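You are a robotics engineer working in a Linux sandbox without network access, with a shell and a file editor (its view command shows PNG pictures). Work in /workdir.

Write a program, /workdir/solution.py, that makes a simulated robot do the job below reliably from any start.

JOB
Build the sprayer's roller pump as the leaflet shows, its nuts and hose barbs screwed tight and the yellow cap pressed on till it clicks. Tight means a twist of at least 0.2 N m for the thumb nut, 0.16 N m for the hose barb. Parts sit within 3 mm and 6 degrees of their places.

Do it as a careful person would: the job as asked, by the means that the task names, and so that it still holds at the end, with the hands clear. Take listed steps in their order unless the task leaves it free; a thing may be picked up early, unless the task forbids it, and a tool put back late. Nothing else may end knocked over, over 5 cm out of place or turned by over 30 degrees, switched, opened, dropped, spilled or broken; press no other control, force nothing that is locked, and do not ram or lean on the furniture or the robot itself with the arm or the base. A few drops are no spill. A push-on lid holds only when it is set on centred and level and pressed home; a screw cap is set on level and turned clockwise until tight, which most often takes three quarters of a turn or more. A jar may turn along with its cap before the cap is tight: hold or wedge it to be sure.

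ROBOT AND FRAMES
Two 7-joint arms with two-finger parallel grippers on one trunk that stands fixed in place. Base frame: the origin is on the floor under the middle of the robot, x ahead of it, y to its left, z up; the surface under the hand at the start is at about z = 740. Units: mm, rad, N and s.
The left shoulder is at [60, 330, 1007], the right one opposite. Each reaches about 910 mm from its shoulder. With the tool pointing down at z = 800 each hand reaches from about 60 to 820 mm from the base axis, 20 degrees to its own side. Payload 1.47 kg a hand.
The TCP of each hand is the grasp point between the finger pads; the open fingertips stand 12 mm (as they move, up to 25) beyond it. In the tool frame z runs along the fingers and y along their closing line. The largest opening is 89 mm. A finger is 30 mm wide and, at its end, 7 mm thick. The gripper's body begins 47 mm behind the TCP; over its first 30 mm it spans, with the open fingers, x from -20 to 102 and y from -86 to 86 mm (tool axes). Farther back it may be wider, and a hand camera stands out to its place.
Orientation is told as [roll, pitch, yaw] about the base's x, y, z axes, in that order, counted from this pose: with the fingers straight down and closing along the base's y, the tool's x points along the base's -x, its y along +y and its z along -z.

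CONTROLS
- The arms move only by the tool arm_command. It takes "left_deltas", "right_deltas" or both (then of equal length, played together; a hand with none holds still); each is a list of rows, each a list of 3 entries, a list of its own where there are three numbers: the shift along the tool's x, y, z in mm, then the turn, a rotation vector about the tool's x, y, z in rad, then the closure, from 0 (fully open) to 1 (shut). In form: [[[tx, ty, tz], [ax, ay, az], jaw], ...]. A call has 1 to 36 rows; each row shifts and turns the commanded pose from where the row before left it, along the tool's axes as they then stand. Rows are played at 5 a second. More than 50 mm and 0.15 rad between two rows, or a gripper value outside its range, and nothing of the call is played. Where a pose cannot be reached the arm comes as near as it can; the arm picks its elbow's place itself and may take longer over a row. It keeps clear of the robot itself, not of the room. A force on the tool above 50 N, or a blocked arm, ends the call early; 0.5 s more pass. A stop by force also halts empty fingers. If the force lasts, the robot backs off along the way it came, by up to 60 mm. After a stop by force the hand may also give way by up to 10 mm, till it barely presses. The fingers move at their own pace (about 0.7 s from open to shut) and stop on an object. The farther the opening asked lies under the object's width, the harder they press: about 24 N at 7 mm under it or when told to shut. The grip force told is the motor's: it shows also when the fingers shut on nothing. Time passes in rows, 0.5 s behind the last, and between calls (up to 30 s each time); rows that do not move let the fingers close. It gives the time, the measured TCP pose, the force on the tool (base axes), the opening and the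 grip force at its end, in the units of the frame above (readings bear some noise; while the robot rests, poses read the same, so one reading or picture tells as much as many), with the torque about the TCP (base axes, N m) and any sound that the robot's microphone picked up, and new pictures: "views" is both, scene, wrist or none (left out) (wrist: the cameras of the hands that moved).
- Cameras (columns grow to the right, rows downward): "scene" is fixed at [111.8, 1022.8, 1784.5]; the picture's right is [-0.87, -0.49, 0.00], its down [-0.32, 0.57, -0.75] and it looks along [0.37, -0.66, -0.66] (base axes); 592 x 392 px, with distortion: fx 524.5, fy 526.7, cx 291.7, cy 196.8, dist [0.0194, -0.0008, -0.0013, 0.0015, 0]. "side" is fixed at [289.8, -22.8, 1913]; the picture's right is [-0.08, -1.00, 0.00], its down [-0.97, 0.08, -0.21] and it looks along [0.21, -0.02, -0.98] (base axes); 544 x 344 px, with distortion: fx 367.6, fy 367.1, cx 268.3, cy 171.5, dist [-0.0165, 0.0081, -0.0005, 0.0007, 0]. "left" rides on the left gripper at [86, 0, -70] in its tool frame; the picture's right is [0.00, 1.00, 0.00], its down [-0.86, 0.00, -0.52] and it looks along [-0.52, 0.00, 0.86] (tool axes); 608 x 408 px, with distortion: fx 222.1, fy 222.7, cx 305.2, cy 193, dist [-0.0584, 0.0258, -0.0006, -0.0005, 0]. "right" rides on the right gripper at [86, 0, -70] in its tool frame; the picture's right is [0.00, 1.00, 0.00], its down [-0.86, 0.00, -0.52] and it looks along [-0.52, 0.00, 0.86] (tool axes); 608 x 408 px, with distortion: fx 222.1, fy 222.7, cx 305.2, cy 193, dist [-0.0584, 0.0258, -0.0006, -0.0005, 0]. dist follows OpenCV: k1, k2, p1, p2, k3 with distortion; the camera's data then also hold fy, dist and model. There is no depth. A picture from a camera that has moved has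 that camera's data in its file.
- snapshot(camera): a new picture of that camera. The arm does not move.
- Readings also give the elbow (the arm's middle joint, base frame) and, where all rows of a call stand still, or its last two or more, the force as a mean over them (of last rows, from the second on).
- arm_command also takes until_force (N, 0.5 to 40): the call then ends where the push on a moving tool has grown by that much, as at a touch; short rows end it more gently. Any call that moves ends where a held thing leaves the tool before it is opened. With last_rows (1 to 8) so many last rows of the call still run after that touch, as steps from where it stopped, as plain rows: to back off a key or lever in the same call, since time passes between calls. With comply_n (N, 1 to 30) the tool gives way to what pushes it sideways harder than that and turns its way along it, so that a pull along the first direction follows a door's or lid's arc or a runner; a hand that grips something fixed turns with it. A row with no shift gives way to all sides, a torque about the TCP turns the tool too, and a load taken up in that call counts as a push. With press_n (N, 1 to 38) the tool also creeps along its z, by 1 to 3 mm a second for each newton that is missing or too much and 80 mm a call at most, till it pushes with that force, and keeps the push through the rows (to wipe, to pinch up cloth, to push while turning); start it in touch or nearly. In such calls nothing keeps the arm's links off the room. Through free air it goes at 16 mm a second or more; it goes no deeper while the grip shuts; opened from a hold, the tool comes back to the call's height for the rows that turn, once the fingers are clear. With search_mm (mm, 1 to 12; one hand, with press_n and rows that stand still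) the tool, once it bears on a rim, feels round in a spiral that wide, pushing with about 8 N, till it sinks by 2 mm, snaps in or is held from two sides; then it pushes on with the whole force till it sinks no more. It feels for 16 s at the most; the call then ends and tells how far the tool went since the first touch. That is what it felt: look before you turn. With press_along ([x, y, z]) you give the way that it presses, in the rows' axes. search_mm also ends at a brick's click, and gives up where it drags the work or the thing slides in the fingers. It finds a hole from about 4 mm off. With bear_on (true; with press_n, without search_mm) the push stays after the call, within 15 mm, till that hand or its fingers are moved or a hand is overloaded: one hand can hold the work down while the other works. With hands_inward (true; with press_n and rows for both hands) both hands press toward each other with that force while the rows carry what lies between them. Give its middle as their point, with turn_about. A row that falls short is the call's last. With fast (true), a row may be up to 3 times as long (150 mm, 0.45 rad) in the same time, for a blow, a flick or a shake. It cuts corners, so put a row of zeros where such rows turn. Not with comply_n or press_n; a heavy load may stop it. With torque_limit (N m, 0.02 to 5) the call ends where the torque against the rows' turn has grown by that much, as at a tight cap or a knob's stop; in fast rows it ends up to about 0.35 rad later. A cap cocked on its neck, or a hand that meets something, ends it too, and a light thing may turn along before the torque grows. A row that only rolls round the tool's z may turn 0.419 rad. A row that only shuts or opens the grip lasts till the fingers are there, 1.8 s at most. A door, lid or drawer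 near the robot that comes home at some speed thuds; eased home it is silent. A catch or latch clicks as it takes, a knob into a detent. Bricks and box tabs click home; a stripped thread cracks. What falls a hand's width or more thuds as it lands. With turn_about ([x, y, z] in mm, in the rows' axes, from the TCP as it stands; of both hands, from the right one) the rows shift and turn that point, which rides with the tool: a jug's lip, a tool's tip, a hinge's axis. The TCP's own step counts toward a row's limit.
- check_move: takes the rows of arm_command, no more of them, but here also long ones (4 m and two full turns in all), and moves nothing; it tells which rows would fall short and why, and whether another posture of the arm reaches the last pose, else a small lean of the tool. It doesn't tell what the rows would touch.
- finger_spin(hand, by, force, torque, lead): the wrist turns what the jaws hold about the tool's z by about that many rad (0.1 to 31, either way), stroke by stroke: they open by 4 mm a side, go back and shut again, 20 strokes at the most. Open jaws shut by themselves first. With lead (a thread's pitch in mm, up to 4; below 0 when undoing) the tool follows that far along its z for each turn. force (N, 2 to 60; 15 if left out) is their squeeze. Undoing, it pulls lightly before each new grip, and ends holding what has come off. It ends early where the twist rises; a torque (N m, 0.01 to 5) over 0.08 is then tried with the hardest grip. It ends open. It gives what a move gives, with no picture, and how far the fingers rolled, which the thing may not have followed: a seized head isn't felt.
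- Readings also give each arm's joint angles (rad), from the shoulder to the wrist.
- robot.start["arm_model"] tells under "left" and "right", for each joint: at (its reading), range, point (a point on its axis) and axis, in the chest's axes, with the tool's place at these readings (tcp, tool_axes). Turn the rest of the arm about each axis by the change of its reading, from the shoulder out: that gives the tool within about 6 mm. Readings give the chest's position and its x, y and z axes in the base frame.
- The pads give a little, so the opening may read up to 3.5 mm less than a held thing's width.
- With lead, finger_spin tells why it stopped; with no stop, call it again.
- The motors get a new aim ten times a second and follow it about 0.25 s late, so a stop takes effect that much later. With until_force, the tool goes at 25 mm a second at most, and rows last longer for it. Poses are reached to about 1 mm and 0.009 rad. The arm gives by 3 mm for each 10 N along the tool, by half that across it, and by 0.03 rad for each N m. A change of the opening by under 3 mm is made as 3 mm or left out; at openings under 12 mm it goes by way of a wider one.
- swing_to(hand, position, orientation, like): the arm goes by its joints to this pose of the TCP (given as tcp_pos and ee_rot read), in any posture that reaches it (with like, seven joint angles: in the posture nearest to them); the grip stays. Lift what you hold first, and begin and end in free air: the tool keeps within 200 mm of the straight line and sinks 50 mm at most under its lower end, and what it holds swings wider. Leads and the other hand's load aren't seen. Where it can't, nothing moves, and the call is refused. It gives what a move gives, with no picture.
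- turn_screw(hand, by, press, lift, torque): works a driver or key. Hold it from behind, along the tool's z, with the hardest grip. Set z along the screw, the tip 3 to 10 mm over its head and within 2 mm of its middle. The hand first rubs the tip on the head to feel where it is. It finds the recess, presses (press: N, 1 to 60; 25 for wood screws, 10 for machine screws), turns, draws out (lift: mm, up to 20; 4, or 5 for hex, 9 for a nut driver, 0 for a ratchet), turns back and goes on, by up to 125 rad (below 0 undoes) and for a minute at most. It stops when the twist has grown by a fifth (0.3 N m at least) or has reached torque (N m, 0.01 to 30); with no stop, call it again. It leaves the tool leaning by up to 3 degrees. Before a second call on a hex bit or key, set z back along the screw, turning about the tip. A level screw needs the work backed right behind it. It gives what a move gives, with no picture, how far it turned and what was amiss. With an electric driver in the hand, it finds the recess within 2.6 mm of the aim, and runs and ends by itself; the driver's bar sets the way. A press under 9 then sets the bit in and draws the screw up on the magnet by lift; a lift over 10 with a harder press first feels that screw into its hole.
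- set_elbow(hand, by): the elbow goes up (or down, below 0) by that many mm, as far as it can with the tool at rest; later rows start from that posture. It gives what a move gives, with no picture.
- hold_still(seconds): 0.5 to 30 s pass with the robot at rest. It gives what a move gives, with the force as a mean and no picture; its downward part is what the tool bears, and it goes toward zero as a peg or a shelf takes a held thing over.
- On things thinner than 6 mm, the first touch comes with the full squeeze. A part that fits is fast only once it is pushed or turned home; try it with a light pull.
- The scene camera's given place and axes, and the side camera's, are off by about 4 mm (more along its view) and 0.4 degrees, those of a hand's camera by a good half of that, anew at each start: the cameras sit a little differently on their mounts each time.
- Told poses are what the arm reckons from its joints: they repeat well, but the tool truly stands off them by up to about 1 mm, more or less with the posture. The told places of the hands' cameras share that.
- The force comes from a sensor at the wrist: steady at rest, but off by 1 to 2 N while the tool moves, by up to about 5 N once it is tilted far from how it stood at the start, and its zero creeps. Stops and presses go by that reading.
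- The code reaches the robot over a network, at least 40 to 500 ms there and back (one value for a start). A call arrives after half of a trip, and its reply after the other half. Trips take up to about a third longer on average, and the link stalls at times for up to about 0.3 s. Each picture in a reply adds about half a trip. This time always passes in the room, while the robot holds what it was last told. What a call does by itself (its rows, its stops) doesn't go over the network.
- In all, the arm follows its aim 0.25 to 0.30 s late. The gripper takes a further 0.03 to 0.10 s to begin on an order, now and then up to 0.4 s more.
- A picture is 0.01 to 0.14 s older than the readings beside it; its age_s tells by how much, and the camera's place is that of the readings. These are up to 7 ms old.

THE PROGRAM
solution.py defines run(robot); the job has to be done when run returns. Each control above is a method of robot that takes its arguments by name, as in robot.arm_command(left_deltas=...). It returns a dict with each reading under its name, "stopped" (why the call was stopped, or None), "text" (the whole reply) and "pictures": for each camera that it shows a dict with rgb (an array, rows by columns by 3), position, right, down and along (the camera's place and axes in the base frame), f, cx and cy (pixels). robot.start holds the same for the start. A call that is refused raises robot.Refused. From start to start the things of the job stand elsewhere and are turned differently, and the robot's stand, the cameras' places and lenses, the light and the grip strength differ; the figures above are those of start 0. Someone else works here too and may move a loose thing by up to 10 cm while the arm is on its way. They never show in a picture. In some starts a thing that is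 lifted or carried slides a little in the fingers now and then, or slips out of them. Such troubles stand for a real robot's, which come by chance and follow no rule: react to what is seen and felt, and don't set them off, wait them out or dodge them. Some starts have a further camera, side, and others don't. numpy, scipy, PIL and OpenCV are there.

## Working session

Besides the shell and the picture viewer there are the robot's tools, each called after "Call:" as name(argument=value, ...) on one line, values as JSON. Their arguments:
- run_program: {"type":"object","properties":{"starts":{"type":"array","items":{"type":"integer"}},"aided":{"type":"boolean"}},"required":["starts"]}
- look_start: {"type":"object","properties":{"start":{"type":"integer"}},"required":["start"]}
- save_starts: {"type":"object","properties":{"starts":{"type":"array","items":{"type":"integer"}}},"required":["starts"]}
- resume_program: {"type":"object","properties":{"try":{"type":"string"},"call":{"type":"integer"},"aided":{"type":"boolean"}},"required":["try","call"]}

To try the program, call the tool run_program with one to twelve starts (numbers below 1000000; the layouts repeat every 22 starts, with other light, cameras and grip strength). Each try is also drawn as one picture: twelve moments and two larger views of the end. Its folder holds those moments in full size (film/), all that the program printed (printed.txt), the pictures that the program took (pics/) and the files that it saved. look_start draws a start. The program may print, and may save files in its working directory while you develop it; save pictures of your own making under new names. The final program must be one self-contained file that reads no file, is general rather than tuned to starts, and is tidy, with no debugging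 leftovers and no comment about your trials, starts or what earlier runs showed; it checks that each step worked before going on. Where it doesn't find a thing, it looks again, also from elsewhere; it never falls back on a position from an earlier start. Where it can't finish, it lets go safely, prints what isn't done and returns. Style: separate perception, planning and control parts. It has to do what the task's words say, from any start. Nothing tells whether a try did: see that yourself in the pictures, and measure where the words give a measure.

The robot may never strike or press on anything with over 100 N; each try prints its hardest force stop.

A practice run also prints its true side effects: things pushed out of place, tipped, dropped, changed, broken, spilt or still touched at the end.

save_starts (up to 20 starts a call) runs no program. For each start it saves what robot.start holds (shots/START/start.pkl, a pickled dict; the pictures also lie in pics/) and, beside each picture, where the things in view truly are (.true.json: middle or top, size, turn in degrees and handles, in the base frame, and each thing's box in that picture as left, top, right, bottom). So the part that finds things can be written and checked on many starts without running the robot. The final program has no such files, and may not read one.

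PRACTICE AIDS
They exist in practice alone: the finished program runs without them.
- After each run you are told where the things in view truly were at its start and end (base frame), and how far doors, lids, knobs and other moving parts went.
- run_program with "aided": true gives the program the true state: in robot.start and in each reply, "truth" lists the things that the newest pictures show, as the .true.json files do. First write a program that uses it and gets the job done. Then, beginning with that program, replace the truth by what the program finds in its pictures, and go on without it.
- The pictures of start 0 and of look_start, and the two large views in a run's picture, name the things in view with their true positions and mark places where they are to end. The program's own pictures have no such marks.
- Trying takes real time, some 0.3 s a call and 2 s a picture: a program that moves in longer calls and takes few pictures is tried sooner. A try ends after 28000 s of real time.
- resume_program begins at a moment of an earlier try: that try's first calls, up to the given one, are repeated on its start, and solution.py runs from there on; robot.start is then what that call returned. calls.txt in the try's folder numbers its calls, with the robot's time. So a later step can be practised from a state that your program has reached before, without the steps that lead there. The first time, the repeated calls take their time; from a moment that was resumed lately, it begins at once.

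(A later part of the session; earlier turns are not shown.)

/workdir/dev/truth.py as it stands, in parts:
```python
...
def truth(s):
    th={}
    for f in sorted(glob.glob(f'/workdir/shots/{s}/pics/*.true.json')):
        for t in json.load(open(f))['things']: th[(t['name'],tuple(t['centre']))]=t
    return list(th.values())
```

View /tmp/a.png

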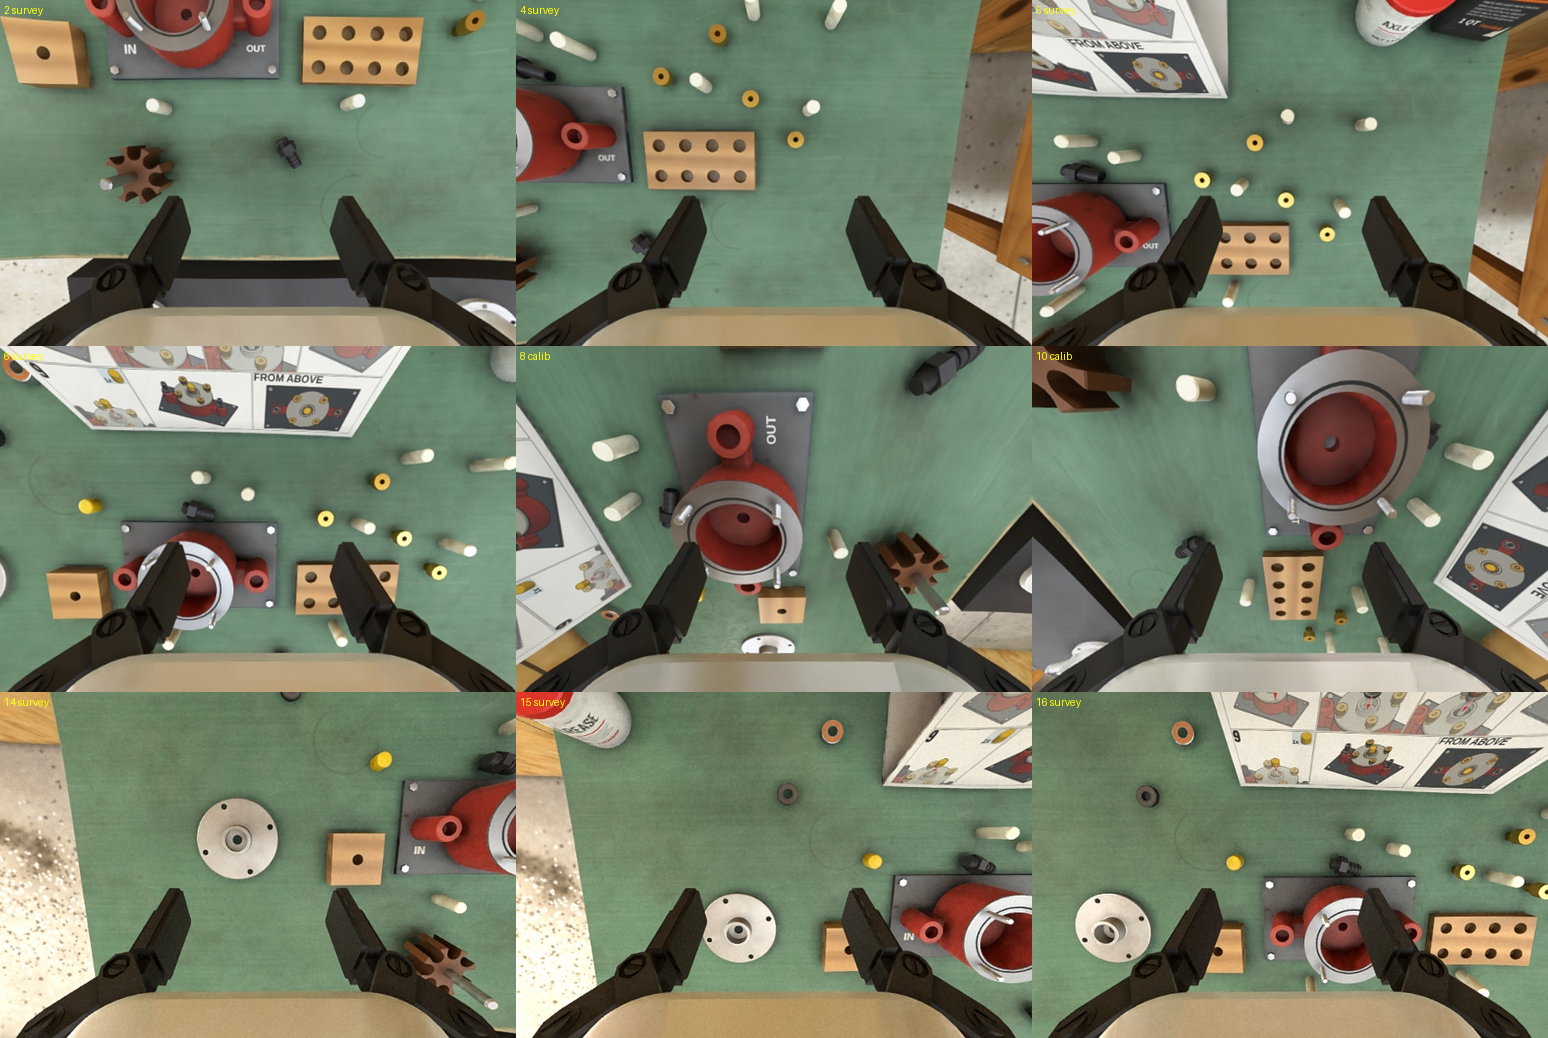

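```bash
cd /workdir && ls -la . src dev runs && cat src/00_head.py src/10_geom.py
```

```text
.:
total 88
drwxr-xr-x  8 agent agent  4096 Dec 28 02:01 .
drwxr-xr-x 22 root  root   4096 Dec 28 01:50 ..
drwxr-xr-x  2 agent agent  4096 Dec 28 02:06 dev
drwxr-xr-x  2 agent agent  4096 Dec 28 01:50 pics
drwxr-xr-x 15 agent agent  4096 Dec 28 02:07 runs
drwxr-xr-x 24 agent agent  4096 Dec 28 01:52 shots
-rw-r--r--  1 agent agent 18906 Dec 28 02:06 solution.py
drwxr-xr-x  2 agent agent  4096 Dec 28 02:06 src
drwxr-xr-x  3 agent agent  4096 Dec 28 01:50 start0
-rw-r--r--  1 agent agent 30095 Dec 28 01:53 truths.txt

dev:
total 48
drwxr-xr-x 2 agent agent 4096 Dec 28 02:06 .
drwxr-xr-x 8 agent agent 4096 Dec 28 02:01 ..
-rw-r--r-- 1 agent agent 2167 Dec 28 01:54 base0.py
-rw-r--r-- 1 agent agent 2304 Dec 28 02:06 collect.py
-rw-r--r-- 1 agent agent 2387 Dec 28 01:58 kin0.py
-rw-r--r-- 1 agent agent 1995 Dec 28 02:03 m_grip.py
-rw-r--r-- 1 agent agent 1648 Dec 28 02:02 m_parts.py
-rw-r--r-- 1 agent agent 2123 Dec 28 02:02 m_parts2.py
-rw-r--r-- 1 agent agent 1070 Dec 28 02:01 m_pump.py
-rw-r--r-- 1 agent agent  948 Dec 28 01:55 sh.py
-rw-r--r-- 1 agent agent  238 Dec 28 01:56 truth.py
-rw-r--r-- 1 agent agent 3821 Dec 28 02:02 vis0.py

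runs:
total 60
drwxr-xr-x 15 agent agent 4096 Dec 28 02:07 .
drwxr-xr-x  8 agent agent 4096 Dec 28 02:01 ..
drwxr-xr-x  3 agent agent 4096 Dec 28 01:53 003_start5
drwxr-xr-x  4 agent agent 4096 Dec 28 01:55 004_start0
drwxr-xr-x  4 agent agent 4096 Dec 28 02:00 005_start0
drwxr-xr-x  4 agent agent 4096 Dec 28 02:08 006_start0
drwxr-xr-x  4 agent agent 4096 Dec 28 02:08 006_start10
drwxr-xr-x  4 agent agent 4096 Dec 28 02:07 006_start14
drwxr-xr-x  4 agent agent 4096 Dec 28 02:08 006_start15
drwxr-xr-x  4 agent agent 4096 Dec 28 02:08 006_start19
drwxr-xr-x  4 agent agent 4096 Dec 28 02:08 006_start21
drwxr-xr-x  4 agent agent 4096 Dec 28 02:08 006_start3
drwxr-xr-x  4 agent agent 4096 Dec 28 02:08 006_start5
drwxr-xr-x  4 agent agent 4096 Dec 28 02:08 006_start6
drwxr-xr-x  4 agent agent 4096 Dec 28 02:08 006_start8

src:
total 32
drwxr-xr-x 2 agent agent 4096 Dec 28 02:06 .
drwxr-xr-x 8 agent agent 4096 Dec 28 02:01 ..
-rw-r--r-- 1 agent agent  468 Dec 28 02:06 00_head.py
-rw-r--r-- 1 agent agent 9114 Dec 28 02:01 10_geom.py
-rw-r--r-- 1 agent agent 7020 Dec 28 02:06 12_parts.py
"""Builds the roller pump of the leaflet with a two-armed robot.

The file has four parts: geometry (poses and the shapes of the parts), perception, planning and control.
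The job itself, step by step as in the leaflet, stands at the end.
Lengths are in mm, angles in rad, forces in N; poses are 4x4 matrices in the base frame.
"""
import functools
import itertools

import cv2
import numpy as np
from scipy import ndimage
from scipy.spatial.transform import Rotation

# ======================================================================================================================
# Geometry
# ======================================================================================================================

X, Y, Z = np.eye(3)
TABLE = 740.0
TOOL_DOWN = np.diag([-1.0, 1.0, -1.0])


def norm(v):
    return np.linalg.norm(v, axis=-1)


def unit(v):
    v = np.asarray(v, float)
    return v / np.maximum(norm(v), 1e-9)[..., None]


def wrap(angle, period=2 * np.pi):
    return (angle + period / 2) % period - period / 2


def turn(vector):
    return cv2.Rodrigues(np.asarray(vector, float))[0]


def turn_of(rotation):
    return Rotation.from_matrix(rotation).as_rotvec()


def turn_onto(a, b):
    """The shortest rotation that takes the direction a to b."""
    axis = np.cross(a, b)
    if norm(axis) < 1e-9:
        axis = np.cross(a, X if abs(a[0]) < 0.9 else Y)
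    return turn(unit(axis) * np.arctan2(norm(np.cross(a, b)), np.dot(a, b)))


def heading(angle):
    return np.array([np.cos(angle), np.sin(angle), 0.0])


def azimuth(v):
    return float(np.arctan2(v[1], v[0]))


def frame(position=(0, 0, 0), rotation=None):
    pose = np.eye(4)
    pose[:3, 3] = position
    if rotation is not None:
        pose[:3, :3] = rotation
    return pose


def inverse(pose):
    return frame(-pose[:3, :3].T @ pose[:3, 3], pose[:3, :3].T)


def apply(pose, points):
    return np.asarray(points) @ pose[:3, :3].T + pose[:3, 3]


def shifted(pose, shift):
    return frame(shift) @ pose


def turned(pose, vector, about=None):
    """The pose turned by a rotation vector of the base frame, about its own origin or a given point."""
    about = pose[:3, 3] if about is None else np.asarray(about)
    return frame(about, turn(vector)) @ frame(-about) @ pose


def tilt_of(pose):
    return float(np.arccos(np.clip(pose[2, 2], -1, 1)))


def ring(radius, z, count, centre=(0, 0), phase=0.0):
    angles = phase + np.arange(count) * 2 * np.pi / count
    return np.column_stack([centre[0] + radius * np.cos(angles), centre[1] + radius * np.sin(angles),
                            np.full(count, float(z))])


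def circle_edge(radius, z, centre=(0, 0)):
    """Points and tangents along a circle."""
    count = int(np.clip(10 * radius ** 0.5, 12, 80))
    return ring(radius, z, count, centre), ring(1, 0, count, phase=np.pi / 2)


def line_edge(a, b):
    """Points and tangents along a straight edge, without its ends."""
    count = int(np.clip(1.6 * norm(b - a) ** 0.5, 2, 20))
    share = (np.arange(count) + 1) / (count + 1)
    return a + np.outer(share, b - a), np.tile(unit(b - a), (count, 1))


def extruded(flat, z, z0, z1):
    """Signed distance to a solid between two heights, from the signed distance to its ground plan."""
    along = np.maximum(z0 - z, z - z1)
    return np.minimum(np.maximum(flat, along), 0) + np.hypot(np.maximum(flat, 0), np.maximum(along, 0))


class Tube:
    """A cylinder along z, with a bore that may lie off its axis."""

    def __init__(self, radius, z0, z1, bore=0.0, centre=(0, 0), bore_centre=None, chamfer=0.0, plain=False):
        self.radius, self.z0, self.z1, self.bore, self.chamfer, self.plain = radius, z0, z1, bore, chamfer, plain
        self.centre = np.array(centre, float)
        self.bore_centre = self.centre if bore_centre is None else np.array(bore_centre, float)

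    def distance(self, p):
        flat = np.hypot(p[..., 0] - self.centre[0], p[..., 1] - self.centre[1]) - self.radius
        if self.bore:
            inner = np.hypot(p[..., 0] - self.bore_centre[0], p[..., 1] - self.bore_centre[1])
            flat = np.maximum(flat, self.bore - inner)
        return extruded(flat, p[..., 2], self.z0, self.z1)

    def corners(self):
        return np.vstack([ring(self.radius, z, 16, self.centre) for z in (self.z0, self.z1)])

    def edges(self, eye):
        found = []
        if self.plain:
            return found
        for z, inward in ((self.z0, 1), (self.z1, -1)):
            points, tangents = circle_edge(self.radius, z, self.centre)
            if self.chamfer:
                outward = np.cross(tangents, Z)
                end_seen = (eye[2] - z) * inward < 0
                side_seen = np.sum((eye - points) * outward, axis=1) > 0
                sharp = np.where(side_seen, 0.5 if end_seen else 0.6, 0.6)[:, None]
                points = points + self.chamfer * (inward * (1 - sharp) * Z - sharp * outward)
            found.append((points, tangents))
            if self.bore:
                found.append(circle_edge(self.bore, z, self.bore_centre))
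        away = eye[:2] - self.centre
        spread = np.arccos(min(1.0, self.radius / max(norm(away), 1e-6)))
        for side in (-1, 1):
            foot = np.append(self.centre, 0) + self.radius * heading(azimuth(away) + side * spread)
            found.append(line_edge(foot + self.z0 * Z, foot + self.z1 * Z))
        return found


class Prism:
    """A convex ground plan (counter-clockwise), drawn out along z."""

    def __init__(self, plan, z0, z1):
        self.plan, self.z0, self.z1 = np.array(plan, float)[:, :2], z0, z1
        sides = unit(np.roll(self.plan, -1, axis=0) - self.plan)
        self.normals = np.column_stack([sides[:, 1], -sides[:, 0]])
        self.offsets = np.sum(self.normals * self.plan, axis=1)

    def distance(self, p):
        return extruded((p[..., :2] @ self.normals.T - self.offsets).max(-1), p[..., 2], self.z0, self.z1)

    def corners(self):
        return np.vstack([np.column_stack([self.plan, np.full(len(self.plan), z)]) for z in (self.z0, self.z1)])

    def edges(self, eye):
        low, high = np.split(self.corners(), 2)
        found = [line_edge(a, b) for a, b in zip(low, high)]
        return found + [line_edge(a, b) for rim in (low, high) for a, b in zip(rim, np.roll(rim, -1, axis=0))]


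def box(x0, x1, y0, y1, z0, z1):
    return Prism([(x0, y0), (x1, y0), (x1, y1), (x0, y1)], z0, z1)


class SlottedDrum(Tube):
    """The rotor's body: a cylinder with round-bottomed slots, the first of them along x."""

    def __init__(self, radius, z0, z1, slots, pitch_radius, half_width):
        super().__init__(radius, z0, z1)
        self.slots, self.pitch_radius, self.half_width = slots, pitch_radius, half_width

    def distance(self, p):
        r = np.hypot(p[..., 0], p[..., 1])
        angle = wrap(np.arctan2(p[..., 1], p[..., 0]), 2 * np.pi / self.slots)
        slot = np.hypot(np.minimum(r * np.cos(angle) - self.pitch_radius, 0), r * np.sin(angle))
        return extruded(np.maximum(r - self.radius, self.half_width - slot), p[..., 2], self.z0, self.z1)

    def edges(self, eye):
        mouth = np.sqrt(self.radius ** 2 - self.half_width ** 2)
        arc = ring(1, 0, 16)[4:13]
        one = []
        for z in (self.z0, self.z1):
            one.append((arc * self.half_width + [self.pitch_radius, 0, z], np.cross(Z, arc)))
            tooth = heading(np.pi / self.slots)
            one.append((np.array([tooth * self.radius + z * Z]), np.array([np.cross(Z, tooth)])))
        for y in (-self.half_width, self.half_width):
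            one.append(line_edge(np.array([mouth, y, self.z0]), np.array([mouth, y, self.z1])))
            one.append(line_edge(np.array([self.pitch_radius, y, self.z1]), np.array([mouth, y, self.z1])))
        points, tangents = (np.vstack(part) for part in zip(*one))
        turns = [turn(Z * 2 * np.pi * k / self.slots) for k in range(self.slots)]
        return [(points @ r.T, tangents @ r.T) for r in turns]


class Shape:
    """A rigid thing in its own frame: solids, and circles that show on them as edges."""

    SIGHT_STEPS = np.geomspace(1.5, 130, 22)

    def __init__(self, solids, marks=()):
        self.solids, self.marks = solids, list(marks)
        self.corners = np.vstack([solid.corners() for solid in solids])
        self.middle = (self.corners.min(0) + self.corners.max(0)) / 2
        self.reach = float(norm(self.corners - self.middle).max())

    def distance(self, points):
        return np.min([solid.distance(points) for solid in self.solids], axis=0)

    def edges(self, eye):
        parts = [edge for solid in self.solids for edge in solid.edges(eye)] + self.marks
        return tuple(np.vstack(part) for part in zip(*parts))

    def hides(self, points, eye, depth=0.25):
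        """Which points (in the shape's frame) lie behind or in this shape, seen from the eye."""
        toward = unit(eye - points)
        hidden = np.zeros(len(points), bool)
        ahead = np.sum((self.middle - points) * toward, axis=1)
        near = (norm(points + toward * np.maximum(ahead, 0)[:, None] - self.middle) < self.reach + 2)
        if near.any():
            start = np.maximum(ahead[near] - self.reach, 0)[:, None]
            steps = start + np.concatenate([self.SIGHT_STEPS[self.SIGHT_STEPS < 0.5 * self.reach],
                                            np.linspace(0.5, 2, 14) * self.reach])
            samples = points[near, None] + toward[near, None] * steps[..., None]
            hidden[near] = (self.distance(samples) < -depth).any(axis=1)
        return hidden
```

```bash
cd /workdir && cat src/12_parts.py && cat dev/collect.py && cat dev/vis0.py && cat dev/sh.py dev/truth.py
```

```text
# The pump body stands on the table; x points away from the side that bears the lettering.
BASE_TOP, FLOOR, FACE, STUD_TOP, PORT_TOP = 8.0, 30.6, 75.5, 98.4, 56.1
BORE_RADIUS, BORE_CENTRE = 44.6, (-2.0, 0.0)
STUDS = ring(58.0, 0, 4, phase=np.pi / 4)
PORTS = np.array([[0, 100.0, 0], [0, -100.0, 0]])
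SLOTS, SLOT_RADIUS = 8, 32.8
STUB, PLATE_THICKNESS, POCKET_FLOOR, BOSS_TOP = 18.0, 8.0, 5.0, 24.0
THREAD_LENGTH = 11.5

BODY = Shape(
    [box(-78.3, 78.3, -133.3, 133.3, 0, BASE_TOP),
     Tube(67.6, BASE_TOP, FACE, BORE_RADIUS, bore_centre=BORE_CENTRE),
     Tube(60, BASE_TOP, FLOOR, 7.7, plain=True)]
    + [Tube(3.8, FACE, STUD_TOP, centre=stud[:2]) for stud in STUDS]
    + [Tube(18.5, BASE_TOP, PORT_TOP, 10.3, centre=port[:2]) for port in PORTS]
    + [Tube(14, BASE_TOP, 42, centre=port[:2] * share, plain=True) for port in PORTS for share in (0.75, 1)]
    + [Tube(7, BASE_TOP, 13, centre=(x, y), plain=True) for x in (-66, 66) for y in (-121, 121)],
    [circle_edge(7.7, FLOOR), circle_edge(48.8, FACE), circle_edge(51.2, FACE)])
RACK = Shape([box(-47.5, 47.5, -89.5, 89.5, 0, 15)],
             [circle_edge(10.1, 15, (25 * i, 22 * j)) for i in (-1, 1) for j in (-3, -1, 1, 3)])
BLOCK = Shape([box(-42.5, 42.5, -42.5, 42.5, 0, 24.3)], [circle_edge(8.3, 24.3)])

# The leaflet is a tent. Its shape is drawn out along its foot edge; LEAFLET_STANDING sets it on that edge.
LEAFLET_WIDTH = 431.0
LEAFLET = Shape([Prism([(0, 0), (197, 0), (98.5, 292)], -LEAFLET_WIDTH / 2, LEAFLET_WIDTH / 2)])
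LEAFLET_STANDING = frame(rotation=turn(X * np.pi / 2))


def fingertip(width):
    """How far the fingertips stand beyond the TCP: they swing on parallel links."""
    return np.sqrt(54.7 ** 2 - (width / 2 - 9.4) ** 2) - 29.6


# The gripper's solids are drawn out along the tool's x; GRIPPER_IN_TOOL takes them to the tool frame.
GRIPPER_IN_TOOL = frame(rotation=np.column_stack([Y, Z, X]))
CAMERA_IN_TOOL = np.array([86.0, 0.0, -70.0])


@functools.lru_cache(maxsize=None)
def gripper(width):
    """The gripper at an opening in whole mm. The first four solids are the fingers."""
    half, tip = width / 2, fingertip(width)
    pads = [box(*sorted(side * (half + y) for y in (0, thick)), tip - back, tip - front, -15.3, 15.3)
            for thick, front, back in ((7, 0, 12), (13.5, 12, 50)) for side in (-1, 1)]
    link = np.array([(half + 14, tip - 42), (half + 3, tip - 50), (45, -92), (66 + half / 2, tip - 80)])
    links = [Prism(link, -12, 12), Prism(link[::-1] * [-1, 1], -12, 12)]
    body = [box(-55, 55, -85, -47, -24, 30), box(-52, 52, -150, -85, -37, 38), box(-19, 19, -123, -84, -59, -37)]
    camera = [box(-15, 15, -102, -63, 78, 113), box(-8, 8, -130, -85, 38, 78)]
    return Shape(pads + links + body + camera)


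@functools.lru_cache(maxsize=None)
def gripper_skin(width):
    """Points on the fingers, and on the rest of the gripper, in the tool frame."""
    skins = []
    for index, solid in enumerate(gripper(width).solids):
        c = solid.corners()
        spacing = 5 if index < 4 else 9
        counts = [int(np.ceil(norm(c[k] - c[0]) / spacing)) + 1 for k in (1, 3, 4)]
        grid = np.stack(np.meshgrid(*[np.linspace(0, 1, n) for n in counts]), -1).reshape(-1, 3)
        u, v, w = grid[((grid == 0) | (grid == 1)).any(axis=1)].T[..., None]
        flat = (1 - v) * ((1 - u) * c[0] + u * c[1]) + v * ((1 - u) * c[3] + u * c[2])
        skins.append(apply(GRIPPER_IN_TOOL, flat + w * (c[4] - c[0])))
    return np.vstack(skins[:4]), np.vstack(skins[4:])


class Kinematics:
    """An arm's joints. Postures are sought with the elbow straight up, the third joint at zero."""

    FREE = [0, 1, 3, 4, 5, 6]
    LEAST_BEND = 0.72

    def __init__(self, model, chest):
        self.home = np.array(model['at'])
        self.limits = np.array(model['range'])
        self.points = apply(chest, model['point'])
        self.axes = unit(model['axis']) @ chest[:3, :3].T
        self.tool = chest @ frame(model['tcp'], Rotation.from_matrix(np.transpose(model['tool_axes'])).as_matrix())
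        self.shoulder = self.points[0]

    def forward(self, angles):
        """Tool poses, joint points and joint axes for rows of joint angles."""
        count = len(angles)
        chain = np.tile(np.eye(4), (count, 1, 1))
        points, axes = np.zeros((count, 7, 3)), np.zeros((count, 7, 3))
        for i, (point, axis) in enumerate(zip(self.points, self.axes)):
            points[:, i] = chain[:, :3, :3] @ point + chain[:, :3, 3]
            axes[:, i] = chain[:, :3, :3] @ axis
            link = np.tile(np.eye(4), (count, 1, 1))
            link[:, :3, :3] = Rotation.from_rotvec(np.outer(angles[:, i] - self.home[i], axis)).as_matrix()
            link[:, :3, 3] = point - link[:, :3, :3] @ point
            chain = chain @ link
        return chain @ self.tool, points, axes

    def solve(self, poses):
        """Joint angles for tool poses, and which of them are well within the arm's reach."""
        poses = np.asarray(poses).reshape(-1, 4, 4)
        out = poses[:, :3, 3] - 200 * poses[:, :3, 2] - self.shoulder
        bearing = np.arctan2(out[:, 1], out[:, 0])
        angles = np.tile([0, 0.3, 0, 1.8, 0, 1.0, 0], (len(poses), 1))
        angles[:, 0] = bearing * np.sign(self.axes[0, 2])
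        tools, _, axes = self.forward(angles)
        across = np.cross(tools[:, :3, 1], poses[:, :3, 1])
        angles[:, 6] = np.arctan2(np.sum(across * axes[:, 6], 1), np.sum(tools[:, :3, 1] * poses[:, :3, 1], 1))
        for _ in range(25):
            tools, points, axes = self.forward(angles)
            spin = Rotation.from_matrix(poses[:, :3, :3] @ tools[:, :3, :3].transpose(0, 2, 1)).as_rotvec()
            error = np.hstack([(poses[:, :3, 3] - tools[:, :3, 3]) / 300, spin])
            if norm(error).max() < 1e-3:
                break
            lever = np.cross(axes, tools[:, None, :3, 3] - points) / 300
            effect = np.concatenate([lever, axes], axis=2)[:, self.FREE]
            step = np.linalg.solve(effect @ effect.transpose(0, 2, 1) + 5e-4 * np.eye(6), effect @ error[..., None])
            angles[:, self.FREE] += step[..., 0] / np.maximum(1, abs(step).max(axis=1) / 0.4)
        angles[:, 6] = wrap(angles[:, 6])
        within = ((angles > self.limits[:, 0] + 0.15) & (angles < self.limits[:, 1] - 0.15)).all(axis=1)
        return angles, within & (norm(error) < 4e-3) & (angles[:, 3] > self.LEAST_BEND) & (angles[:, 5] > 0.15)

    def reaches(self, pose):
        return bool(self.solve(pose)[1].all())

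    def balls(self, angles):
        """Centres of balls, 50 mm in radius, that cover wrist and forearm."""
        tools, points, axes = self.forward(np.atleast_2d(angles))
        elbow, wrist = points[:, 3], points[:, 5]
        neck = [tools[:, :3, 3] - back * tools[:, :3, 2] for back in (175, 210, 245)]
        forearm = [wrist + share * (elbow - wrist) + side * 45 * axes[:, 5]
                   for share in (0, 0.2, 0.4, 0.7) for side in (-1, 1)]
        return np.stack(neck + forearm + [(neck[2] + wrist) / 2], axis=1)


import pickle,time
def tool_pose(p,yaw,lean=0.):
    return frame(p,turn(Z*yaw)@turn(Y*lean)@TOOL_DOWN)
class D:
    def __init__(s,robot):
        s.r=robot; s.last=robot.start; s.shots=[]
        ch=frame(robot.start['chest position'],np.array(robot.start['chest axes']).T)
        s.k={h:Kinematics(robot.start['arm_model'][h],ch) for h in('left','right')}
    def swing(s,h,T):
        k=s.k[h]; T=T.copy()
        for i in range(40):
            q,ok=k.solve(T)
            if ok[0]: break
            T[:2,3]+=unit((k.shoulder-T[:3,3])[:2])*8
        else: print('no ik',h,T[:3,3],q); return False
        try: s.last=s.r.swing_to(hand=h,position=T[:3,3].tolist(),orientation=Rotation.from_matrix(T[:3,:3]@TOOL_DOWN).as_euler('xyz').tolist(),like=q[0].tolist())
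        except s.r.Refused as e: print('refused',e,T[:3,3],q); return False
        if s.last['stopped']: print(s.last['stopped'])
        return True
    def snap(s,h,tag):
        p=dict(s.r.snapshot(camera=h)['pictures'][h]); p.update(tag=tag,cam=h,read={k:v for k,v in s.last.items() if k not in('pictures','text')}); s.shots.append(p)
def run(robot):
    d=D(robot); ps=[]
    for cam in ('left','right'):
        p=dict(robot.start['pictures'][cam]); p.update(tag='start',cam=cam,read={k:v for k,v in robot.start.items() if k not in('pictures','text')}); d.shots.append(p)
    p=robot.start['pictures']['left']; im=p['rgb'].astype(float)
    m=(im[...,0]>1.9*im[...,1])&(im[...,0]>50)&(im[...,1]<1.25*im[...,2])
    v,u=np.nonzero(m); r=p['along']+np.outer((u-p['cx'])/p['f'],p['right'])+np.outer((v-p['cy'])/p['f'],p['down'])
    P=p['position']+r*((785-p['position'][2])/r[:,2])[:,None]
    c=np.median(P[(P[:,0]>400)&(P[:,0]<730)&(abs(P[:,1])<300)],0)
    park={'left':tool_pose([330,480,1020],np.pi/2+.5),'right':tool_pose([330,-480,1020],-np.pi/2-.5)}
    d.swing('left',park['left'])
    for h,sg in(('right',-1),('left',1)):
        for x,y in((-220,100),(-220,380),(-50,380),(110,350),(110,90),(-50,130)):
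            d.swing(h,tool_pose([c[0]+x,c[1]+sg*y,960],np.pi,0.4)); d.snap(h,'survey')
        b=azimuth(c-d.k[h].shoulder)
        for a in (.25,.75,1.25,1.75):
            d.swing(h,tool_pose([c[0],c[1],895],b+a*np.pi)); d.snap(h,'calib')
        d.swing(h,park[h])
    pickle.dump(d.shots,open('shots.pkl','wb'))
import sys,pickle
exec(open('/workdir/src/00_head.py').read()); exec(open('/workdir/src/10_geom.py').read())
from PIL import Image
class V:
    def __init__(s,p):
        s.p=p; s.img=cv2.GaussianBlur(p['rgb'].astype(np.float32),(0,0),0.6)
        R=Rotation.from_matrix(np.column_stack([p['right'],p['down'],p['along']])).as_matrix(); s.T=frame(p['position'],R)
    def pose(s,m): return s.T@frame(m[:3],turn(m[3:]/200))
    def proj(s,P,m):
        c=apply(inverse(s.pose(m)),P); x=c[:,0]/c[:,2]; y=c[:,1]/c[:,2]; k1,k2,p1,p2,k3=s.p['dist']; r=x*x+y*y; g=1+k1*r+k2*r*r
        return np.column_stack([(x*g+2*p1*x*y+p2*(r+2*x*x))*s.p['f']+s.p['cx'],(y*g+p1*(r+2*y*y)+2*p2*x*y)*s.p['fy']+s.p['cy']])
def seek(img,uv,n,L):
    o=np.arange(-L-1,L+1.01,0.5); t=np.column_stack([-n[:,1],n[:,0]]); pr=0
    for k in(-1,0,1):
        q=(uv+k*t)[:,None]+n[:,None]*o[None,:,None]; pr=pr+cv2.remap(img,q[...,0].astype(np.float32),q[...,1].astype(np.float32),cv2.INTER_CUBIC)/3
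    g=norm(pr[:,2:]-pr[:,:-2]); o=o[1:-1]
    pk=(g[:,1:-1]>g[:,:-2])&(g[:,1:-1]>=g[:,2:]); sc=np.where(pk,np.sqrt(g[:,1:-1])*np.exp(-.5*(o[1:-1]/(.6*L))**2),0); i=sc.argmax(1)+1; a=np.arange(len(g))
    d=o[i]+0.5*0.5*(g[a,i-1]-g[a,i+1])/np.minimum(g[a,i-1]-2*g[a,i]+g[a,i+1],-1e-6)
    return d,np.where(sc.max(1)>0,g[a,i],0)
def bundle(items,par,free,Ls=(6,4,3,2,2,1.5,1.5,1.5),verbose=True):
    """items: list of (view, fn(par)->(shape,pose), mountkey)"""
    def mnt(p,k): return np.array([p.get(k+str(i),0.) for i in range(6)])
    for L in Ls:
        J=[];r=[];w=[]
        for v,fn,mk in items:
            sh,T=fn(par); m=mnt(par,mk); eye=apply(inverse(T),v.pose(m)[:3,3]); P,t=sh.edges(eye); vis=~sh.hides(P,eye)
            uv=v.proj(apply(T,P),m); d=unit(v.proj(apply(T,P+.1*t),m)-uv); n=np.column_stack([d[:,1],-d[:,0]])
            vis&=(uv[:,0]>8)&(uv[:,0]<600)&(uv[:,1]>8)&(uv[:,1]<400)&~((uv[:,1]>228)&(abs(uv[:,0]-305)>70+0*uv[:,1]))&(uv[:,1]<370)
            if not vis.any(): continue
            off,g=seek(v.img,uv[vis],n[vis],L); Jv=[]
            for k in free:
                p2=dict(par); p2[k]=p2.get(k,0)+1e-3; sh2,T2=fn(p2); P2,_=sh2.edges(apply(inverse(T2),v.pose(m)[:3,3]))
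                if len(P2)!=len(P):
                    p2[k]-=2e-3; sh2,T2=fn(p2); P2,_=sh2.edges(apply(inverse(T2),v.pose(m)[:3,3])); sg=-1
                else: sg=1
                Jv.append(sg*np.sum((v.proj(apply(T2,P2),mnt(p2,mk))-uv)*n,1)[vis]/1e-3)
            J.append(np.array(Jv).T); r.append(off); w.append(np.clip((g-3)/15,0,1))
        J=np.vstack(J);r=np.concatenate(r);w=np.concatenate(w); x=np.zeros(len(free))
        for it in range(6):
            ww=w/(1+((r-J@x)/(0.25*L))**2); H=J.T@(J*ww[:,None])+0.05*np.eye(len(free)); x=np.linalg.solve(H,J.T@(ww*r))
        for k,dx in zip(free,x): par[k]=par.get(k,0)+dx
    sd=np.sqrt(np.diag(np.linalg.inv(H)))*0.5
    if verbose: print('med res %.2f'%np.median(abs(r-J@x)[w>.5]),' '.join(f'{k}={par[k]:.2f}({s:.2f})' for k,s in zip(free,sd)))
    return par
def overlay(items,par,out,sc=3,cols=3,size=None):
    ims=[]
    for v,fn,mk in items:
        sh,T=fn(par); m=np.array([par.get(mk+str(i),0.) for i in range(6)]); eye=apply(inverse(T),v.pose(m)[:3,3]); P,t=sh.edges(eye); vis=~sh.hides(P,eye); uv=v.proj(apply(T,P[vis]),m)
        im=cv2.resize(v.p['rgb'],None,fx=sc,fy=sc,interpolation=cv2.INTER_CUBIC)
        for u in uv: cv2.circle(im,tuple(np.int32((u+.5)*sc-.5)),1,(0,255,255),-1)
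        c=np.int32((np.median(uv,0))*sc); h=size or 250
        ims.append(np.array(Image.fromarray(im).crop((c[0]-h,c[1]-h,c[0]+h,c[1]+h))))
    while len(ims)%cols: ims.append(ims[0]*0)
    Image.fromarray(np.vstack([np.hstack(ims[i:i+cols]) for i in range(0,len(ims),cols)])).save(out)
def load(run): return [V(p) for p in pickle.load(open(f'/workdir/runs/{run}/shots.pkl','rb'))]
import pickle,sys,numpy as np
from PIL import Image, ImageDraw
# usage: sh.py pkl idx,idx [scale] [crop l,t,r,b] [cols]
S=pickle.load(open(sys.argv[1],'rb'))
idx=[int(i) for i in sys.argv[2].split(',')] if sys.argv[2]!='all' else range(len(S))
sc=float(sys.argv[3]) if len(sys.argv)>3 else 2
crop=[int(i) for i in sys.argv[4].split(',')] if len(sys.argv)>4 and sys.argv[4]!='-' else None
cols=int(sys.argv[5]) if len(sys.argv)>5 else 2
ims=[]
for i in idx:
    im=Image.fromarray(S[i]['rgb'])
    if crop: im=im.crop(crop)
    im=im.resize((int(im.width*sc),int(im.height*sc)),Image.LANCZOS)
    ImageDraw.Draw(im).text((4,4),f"{i} {S[i].get('tag','')}",fill=(255,255,0)); ims.append(im)
w=max(i.width for i in ims);h=max(i.height for i in ims); cols=min(cols,len(ims))
W=Image.new('RGB',(w*cols,h*((len(ims)+cols-1)//cols)))
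for k,im in enumerate(ims): W.paste(im,((k%cols)*w,(k//cols)*h))
W.save(sys.argv[6] if len(sys.argv)>6 else '/tmp/a.png')
import json,glob,numpy as np
def truth(s):
    th={}
    for f in sorted(glob.glob(f'/workdir/shots/{s}/pics/*.true.json')):
        for t in json.load(open(f))['things']: th[(t['name'],tuple(t['centre']))]=t
    return list(th.values())
```

View /workdir/start0/pics/000_scene.png

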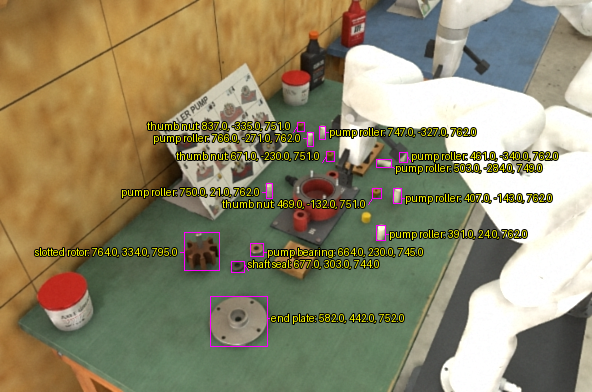

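```bash
cd /workdir && python dev/sh.py runs/006_start0/shots.pkl 0,1,2,3,4,5,6,7,12,13,14,15 1 - 3 /tmp/a.png && python -c "
import sys; sys.path.insert(0,'dev')
from truth import truth
for t in truth(0): print(t)
" | head -30; ls shots/0 shots/0/pics
```

```text
{'name': 'slotted rotor', 'centre': [764.0, 334.0, 795.0], 'size': [81.0, 81.0, 111.0], 'yaw': -160.0, 'tilt': 0, 'foot_top_z': [740.0, 851.0], 'box': [134, 98, 164, 127]}
{'name': 'pump roller', 'centre': [766.0, -271.0, 762.0], 'size': [19.0, 19.0, 44.0], 'yaw': 100.0, 'tilt': 0, 'foot_top_z': [740.0, 784.0], 'box': [328, 97, 335, 106]}
{'name': 'pump roller', 'centre': [391.0, 24.0, 762.0], 'size': [19.0, 19.0, 44.0], 'yaw': 70.0, 'tilt': 0, 'foot_top_z': [740.0, 784.0], 'box': [248, 217, 254, 223]}
{'name': 'pump roller', 'centre': [747.0, -327.0, 762.0], 'size': [19.0, 19.0, 44.0], 'yaw': 88.0, 'tilt': 0, 'foot_top_z': [740.0, 784.0], 'box': [345, 101, 353, 111]}
{'name': 'pump roller', 'centre': [728.0, -378.0, 762.0], 'size': [19.0, 19.0, 44.0], 'yaw': 104.0, 'tilt': 0, 'foot_top_z': [740.0, 784.0], 'box': [360, 105, 369, 115]}
{'name': 'pump roller', 'centre': [503.0, -284.0, 749.0], 'size': [19.0, 19.0, 44.0], 'yaw': -82.0, 'tilt': 90, 'foot_top_z': [736.0, 762.0], 'box': [340, 171, 348, 186]}
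{'name': 'pump roller', 'centre': [750.0, 21.0, 762.0], 'size': [19.0, 19.0, 44.0], 'yaw': -135.0, 'tilt': 0, 'foot_top_z': [740.0, 784.0], 'box': [242, 107, 249, 117]}
{'name': 'pump roller', 'centre': [461.0, -340.0, 762.0], 'size': [19.0, 19.0, 44.0], 'yaw': 64.0, 'tilt': 0, 'foot_top_z': [740.0, 784.0], 'box': [359, 185, 369, 193]}
{'name': 'pump roller', 'centre': [407.0, -143.0, 762.0], 'size': [19.0, 19.0, 44.0], 'yaw': -173.0, 'tilt': 0, 'foot_top_z': [740.0, 784.0], 'box': [300, 207, 308, 214]}
{'name': 'end plate', 'centre': [582.0, 442.0, 752.0], 'size': [135.0, 135.0, 24.0], 'yaw': -137.0, 'tilt': 0, 'foot_top_z': [740.0, 764.0], 'box': [99, 152, 137, 185]}
{'name': 'shaft seal', 'centre': [677.0, 303.0, 744.0], 'size': [35.0, 35.0, 8.0], 'yaw': -121.0, 'tilt': 0, 'foot_top_z': [740.0, 748.0], 'box': [156, 135, 168, 146]}
{'name': 'pump bearing', 'centre': [664.0, 230.0, 745.0], 'size': [35.0, 35.0, 11.0], 'yaw': -25.0, 'tilt': 0, 'foot_top_z': [740.0, 751.0], 'box': [178, 138, 190, 148]}
{'name': 'thumb nut', 'centre': [671.0, -230.0, 751.0], 'size': [26.0, 26.0, 23.0], 'yaw': -23.0, 'tilt': 0, 'foot_top_z': [740.0, 763.0], 'box': [318, 125, 327, 134]}
{'name': 'thumb nut', 'centre': [608.0, -427.0, 751.0], 'size': [26.0, 26.0, 23.0], 'yaw': 79.0, 'tilt': 0, 'foot_top_z': [740.0, 763.0], 'box': [380, 139, 389, 148]}
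{'name': 'thumb nut', 'centre': [469.0, -132.0, 751.0], 'size': [26.0, 26.0, 23.0], 'yaw': 97.0, 'tilt': 0, 'foot_top_z': [740.0, 763.0], 'box': [295, 188, 303, 196]}
{'name': 'thumb nut', 'centre': [837.0, -335.0, 751.0], 'size': [26.0, 26.0, 23.0], 'yaw': -83.0, 'tilt': 0, 'foot_top_z': [740.0, 763.0], 'box': [343, 77, 352, 85]}
shots/0:
pics
start.pkl

shots/0/pics:
000_left.json
000_left.png
000_left.true.json
000_right.json
000_right.png
000_right.true.json
000_scene.json
000_scene.png
000_scene.true.json
000_side.json
000_side.png
000_side.true.json
```

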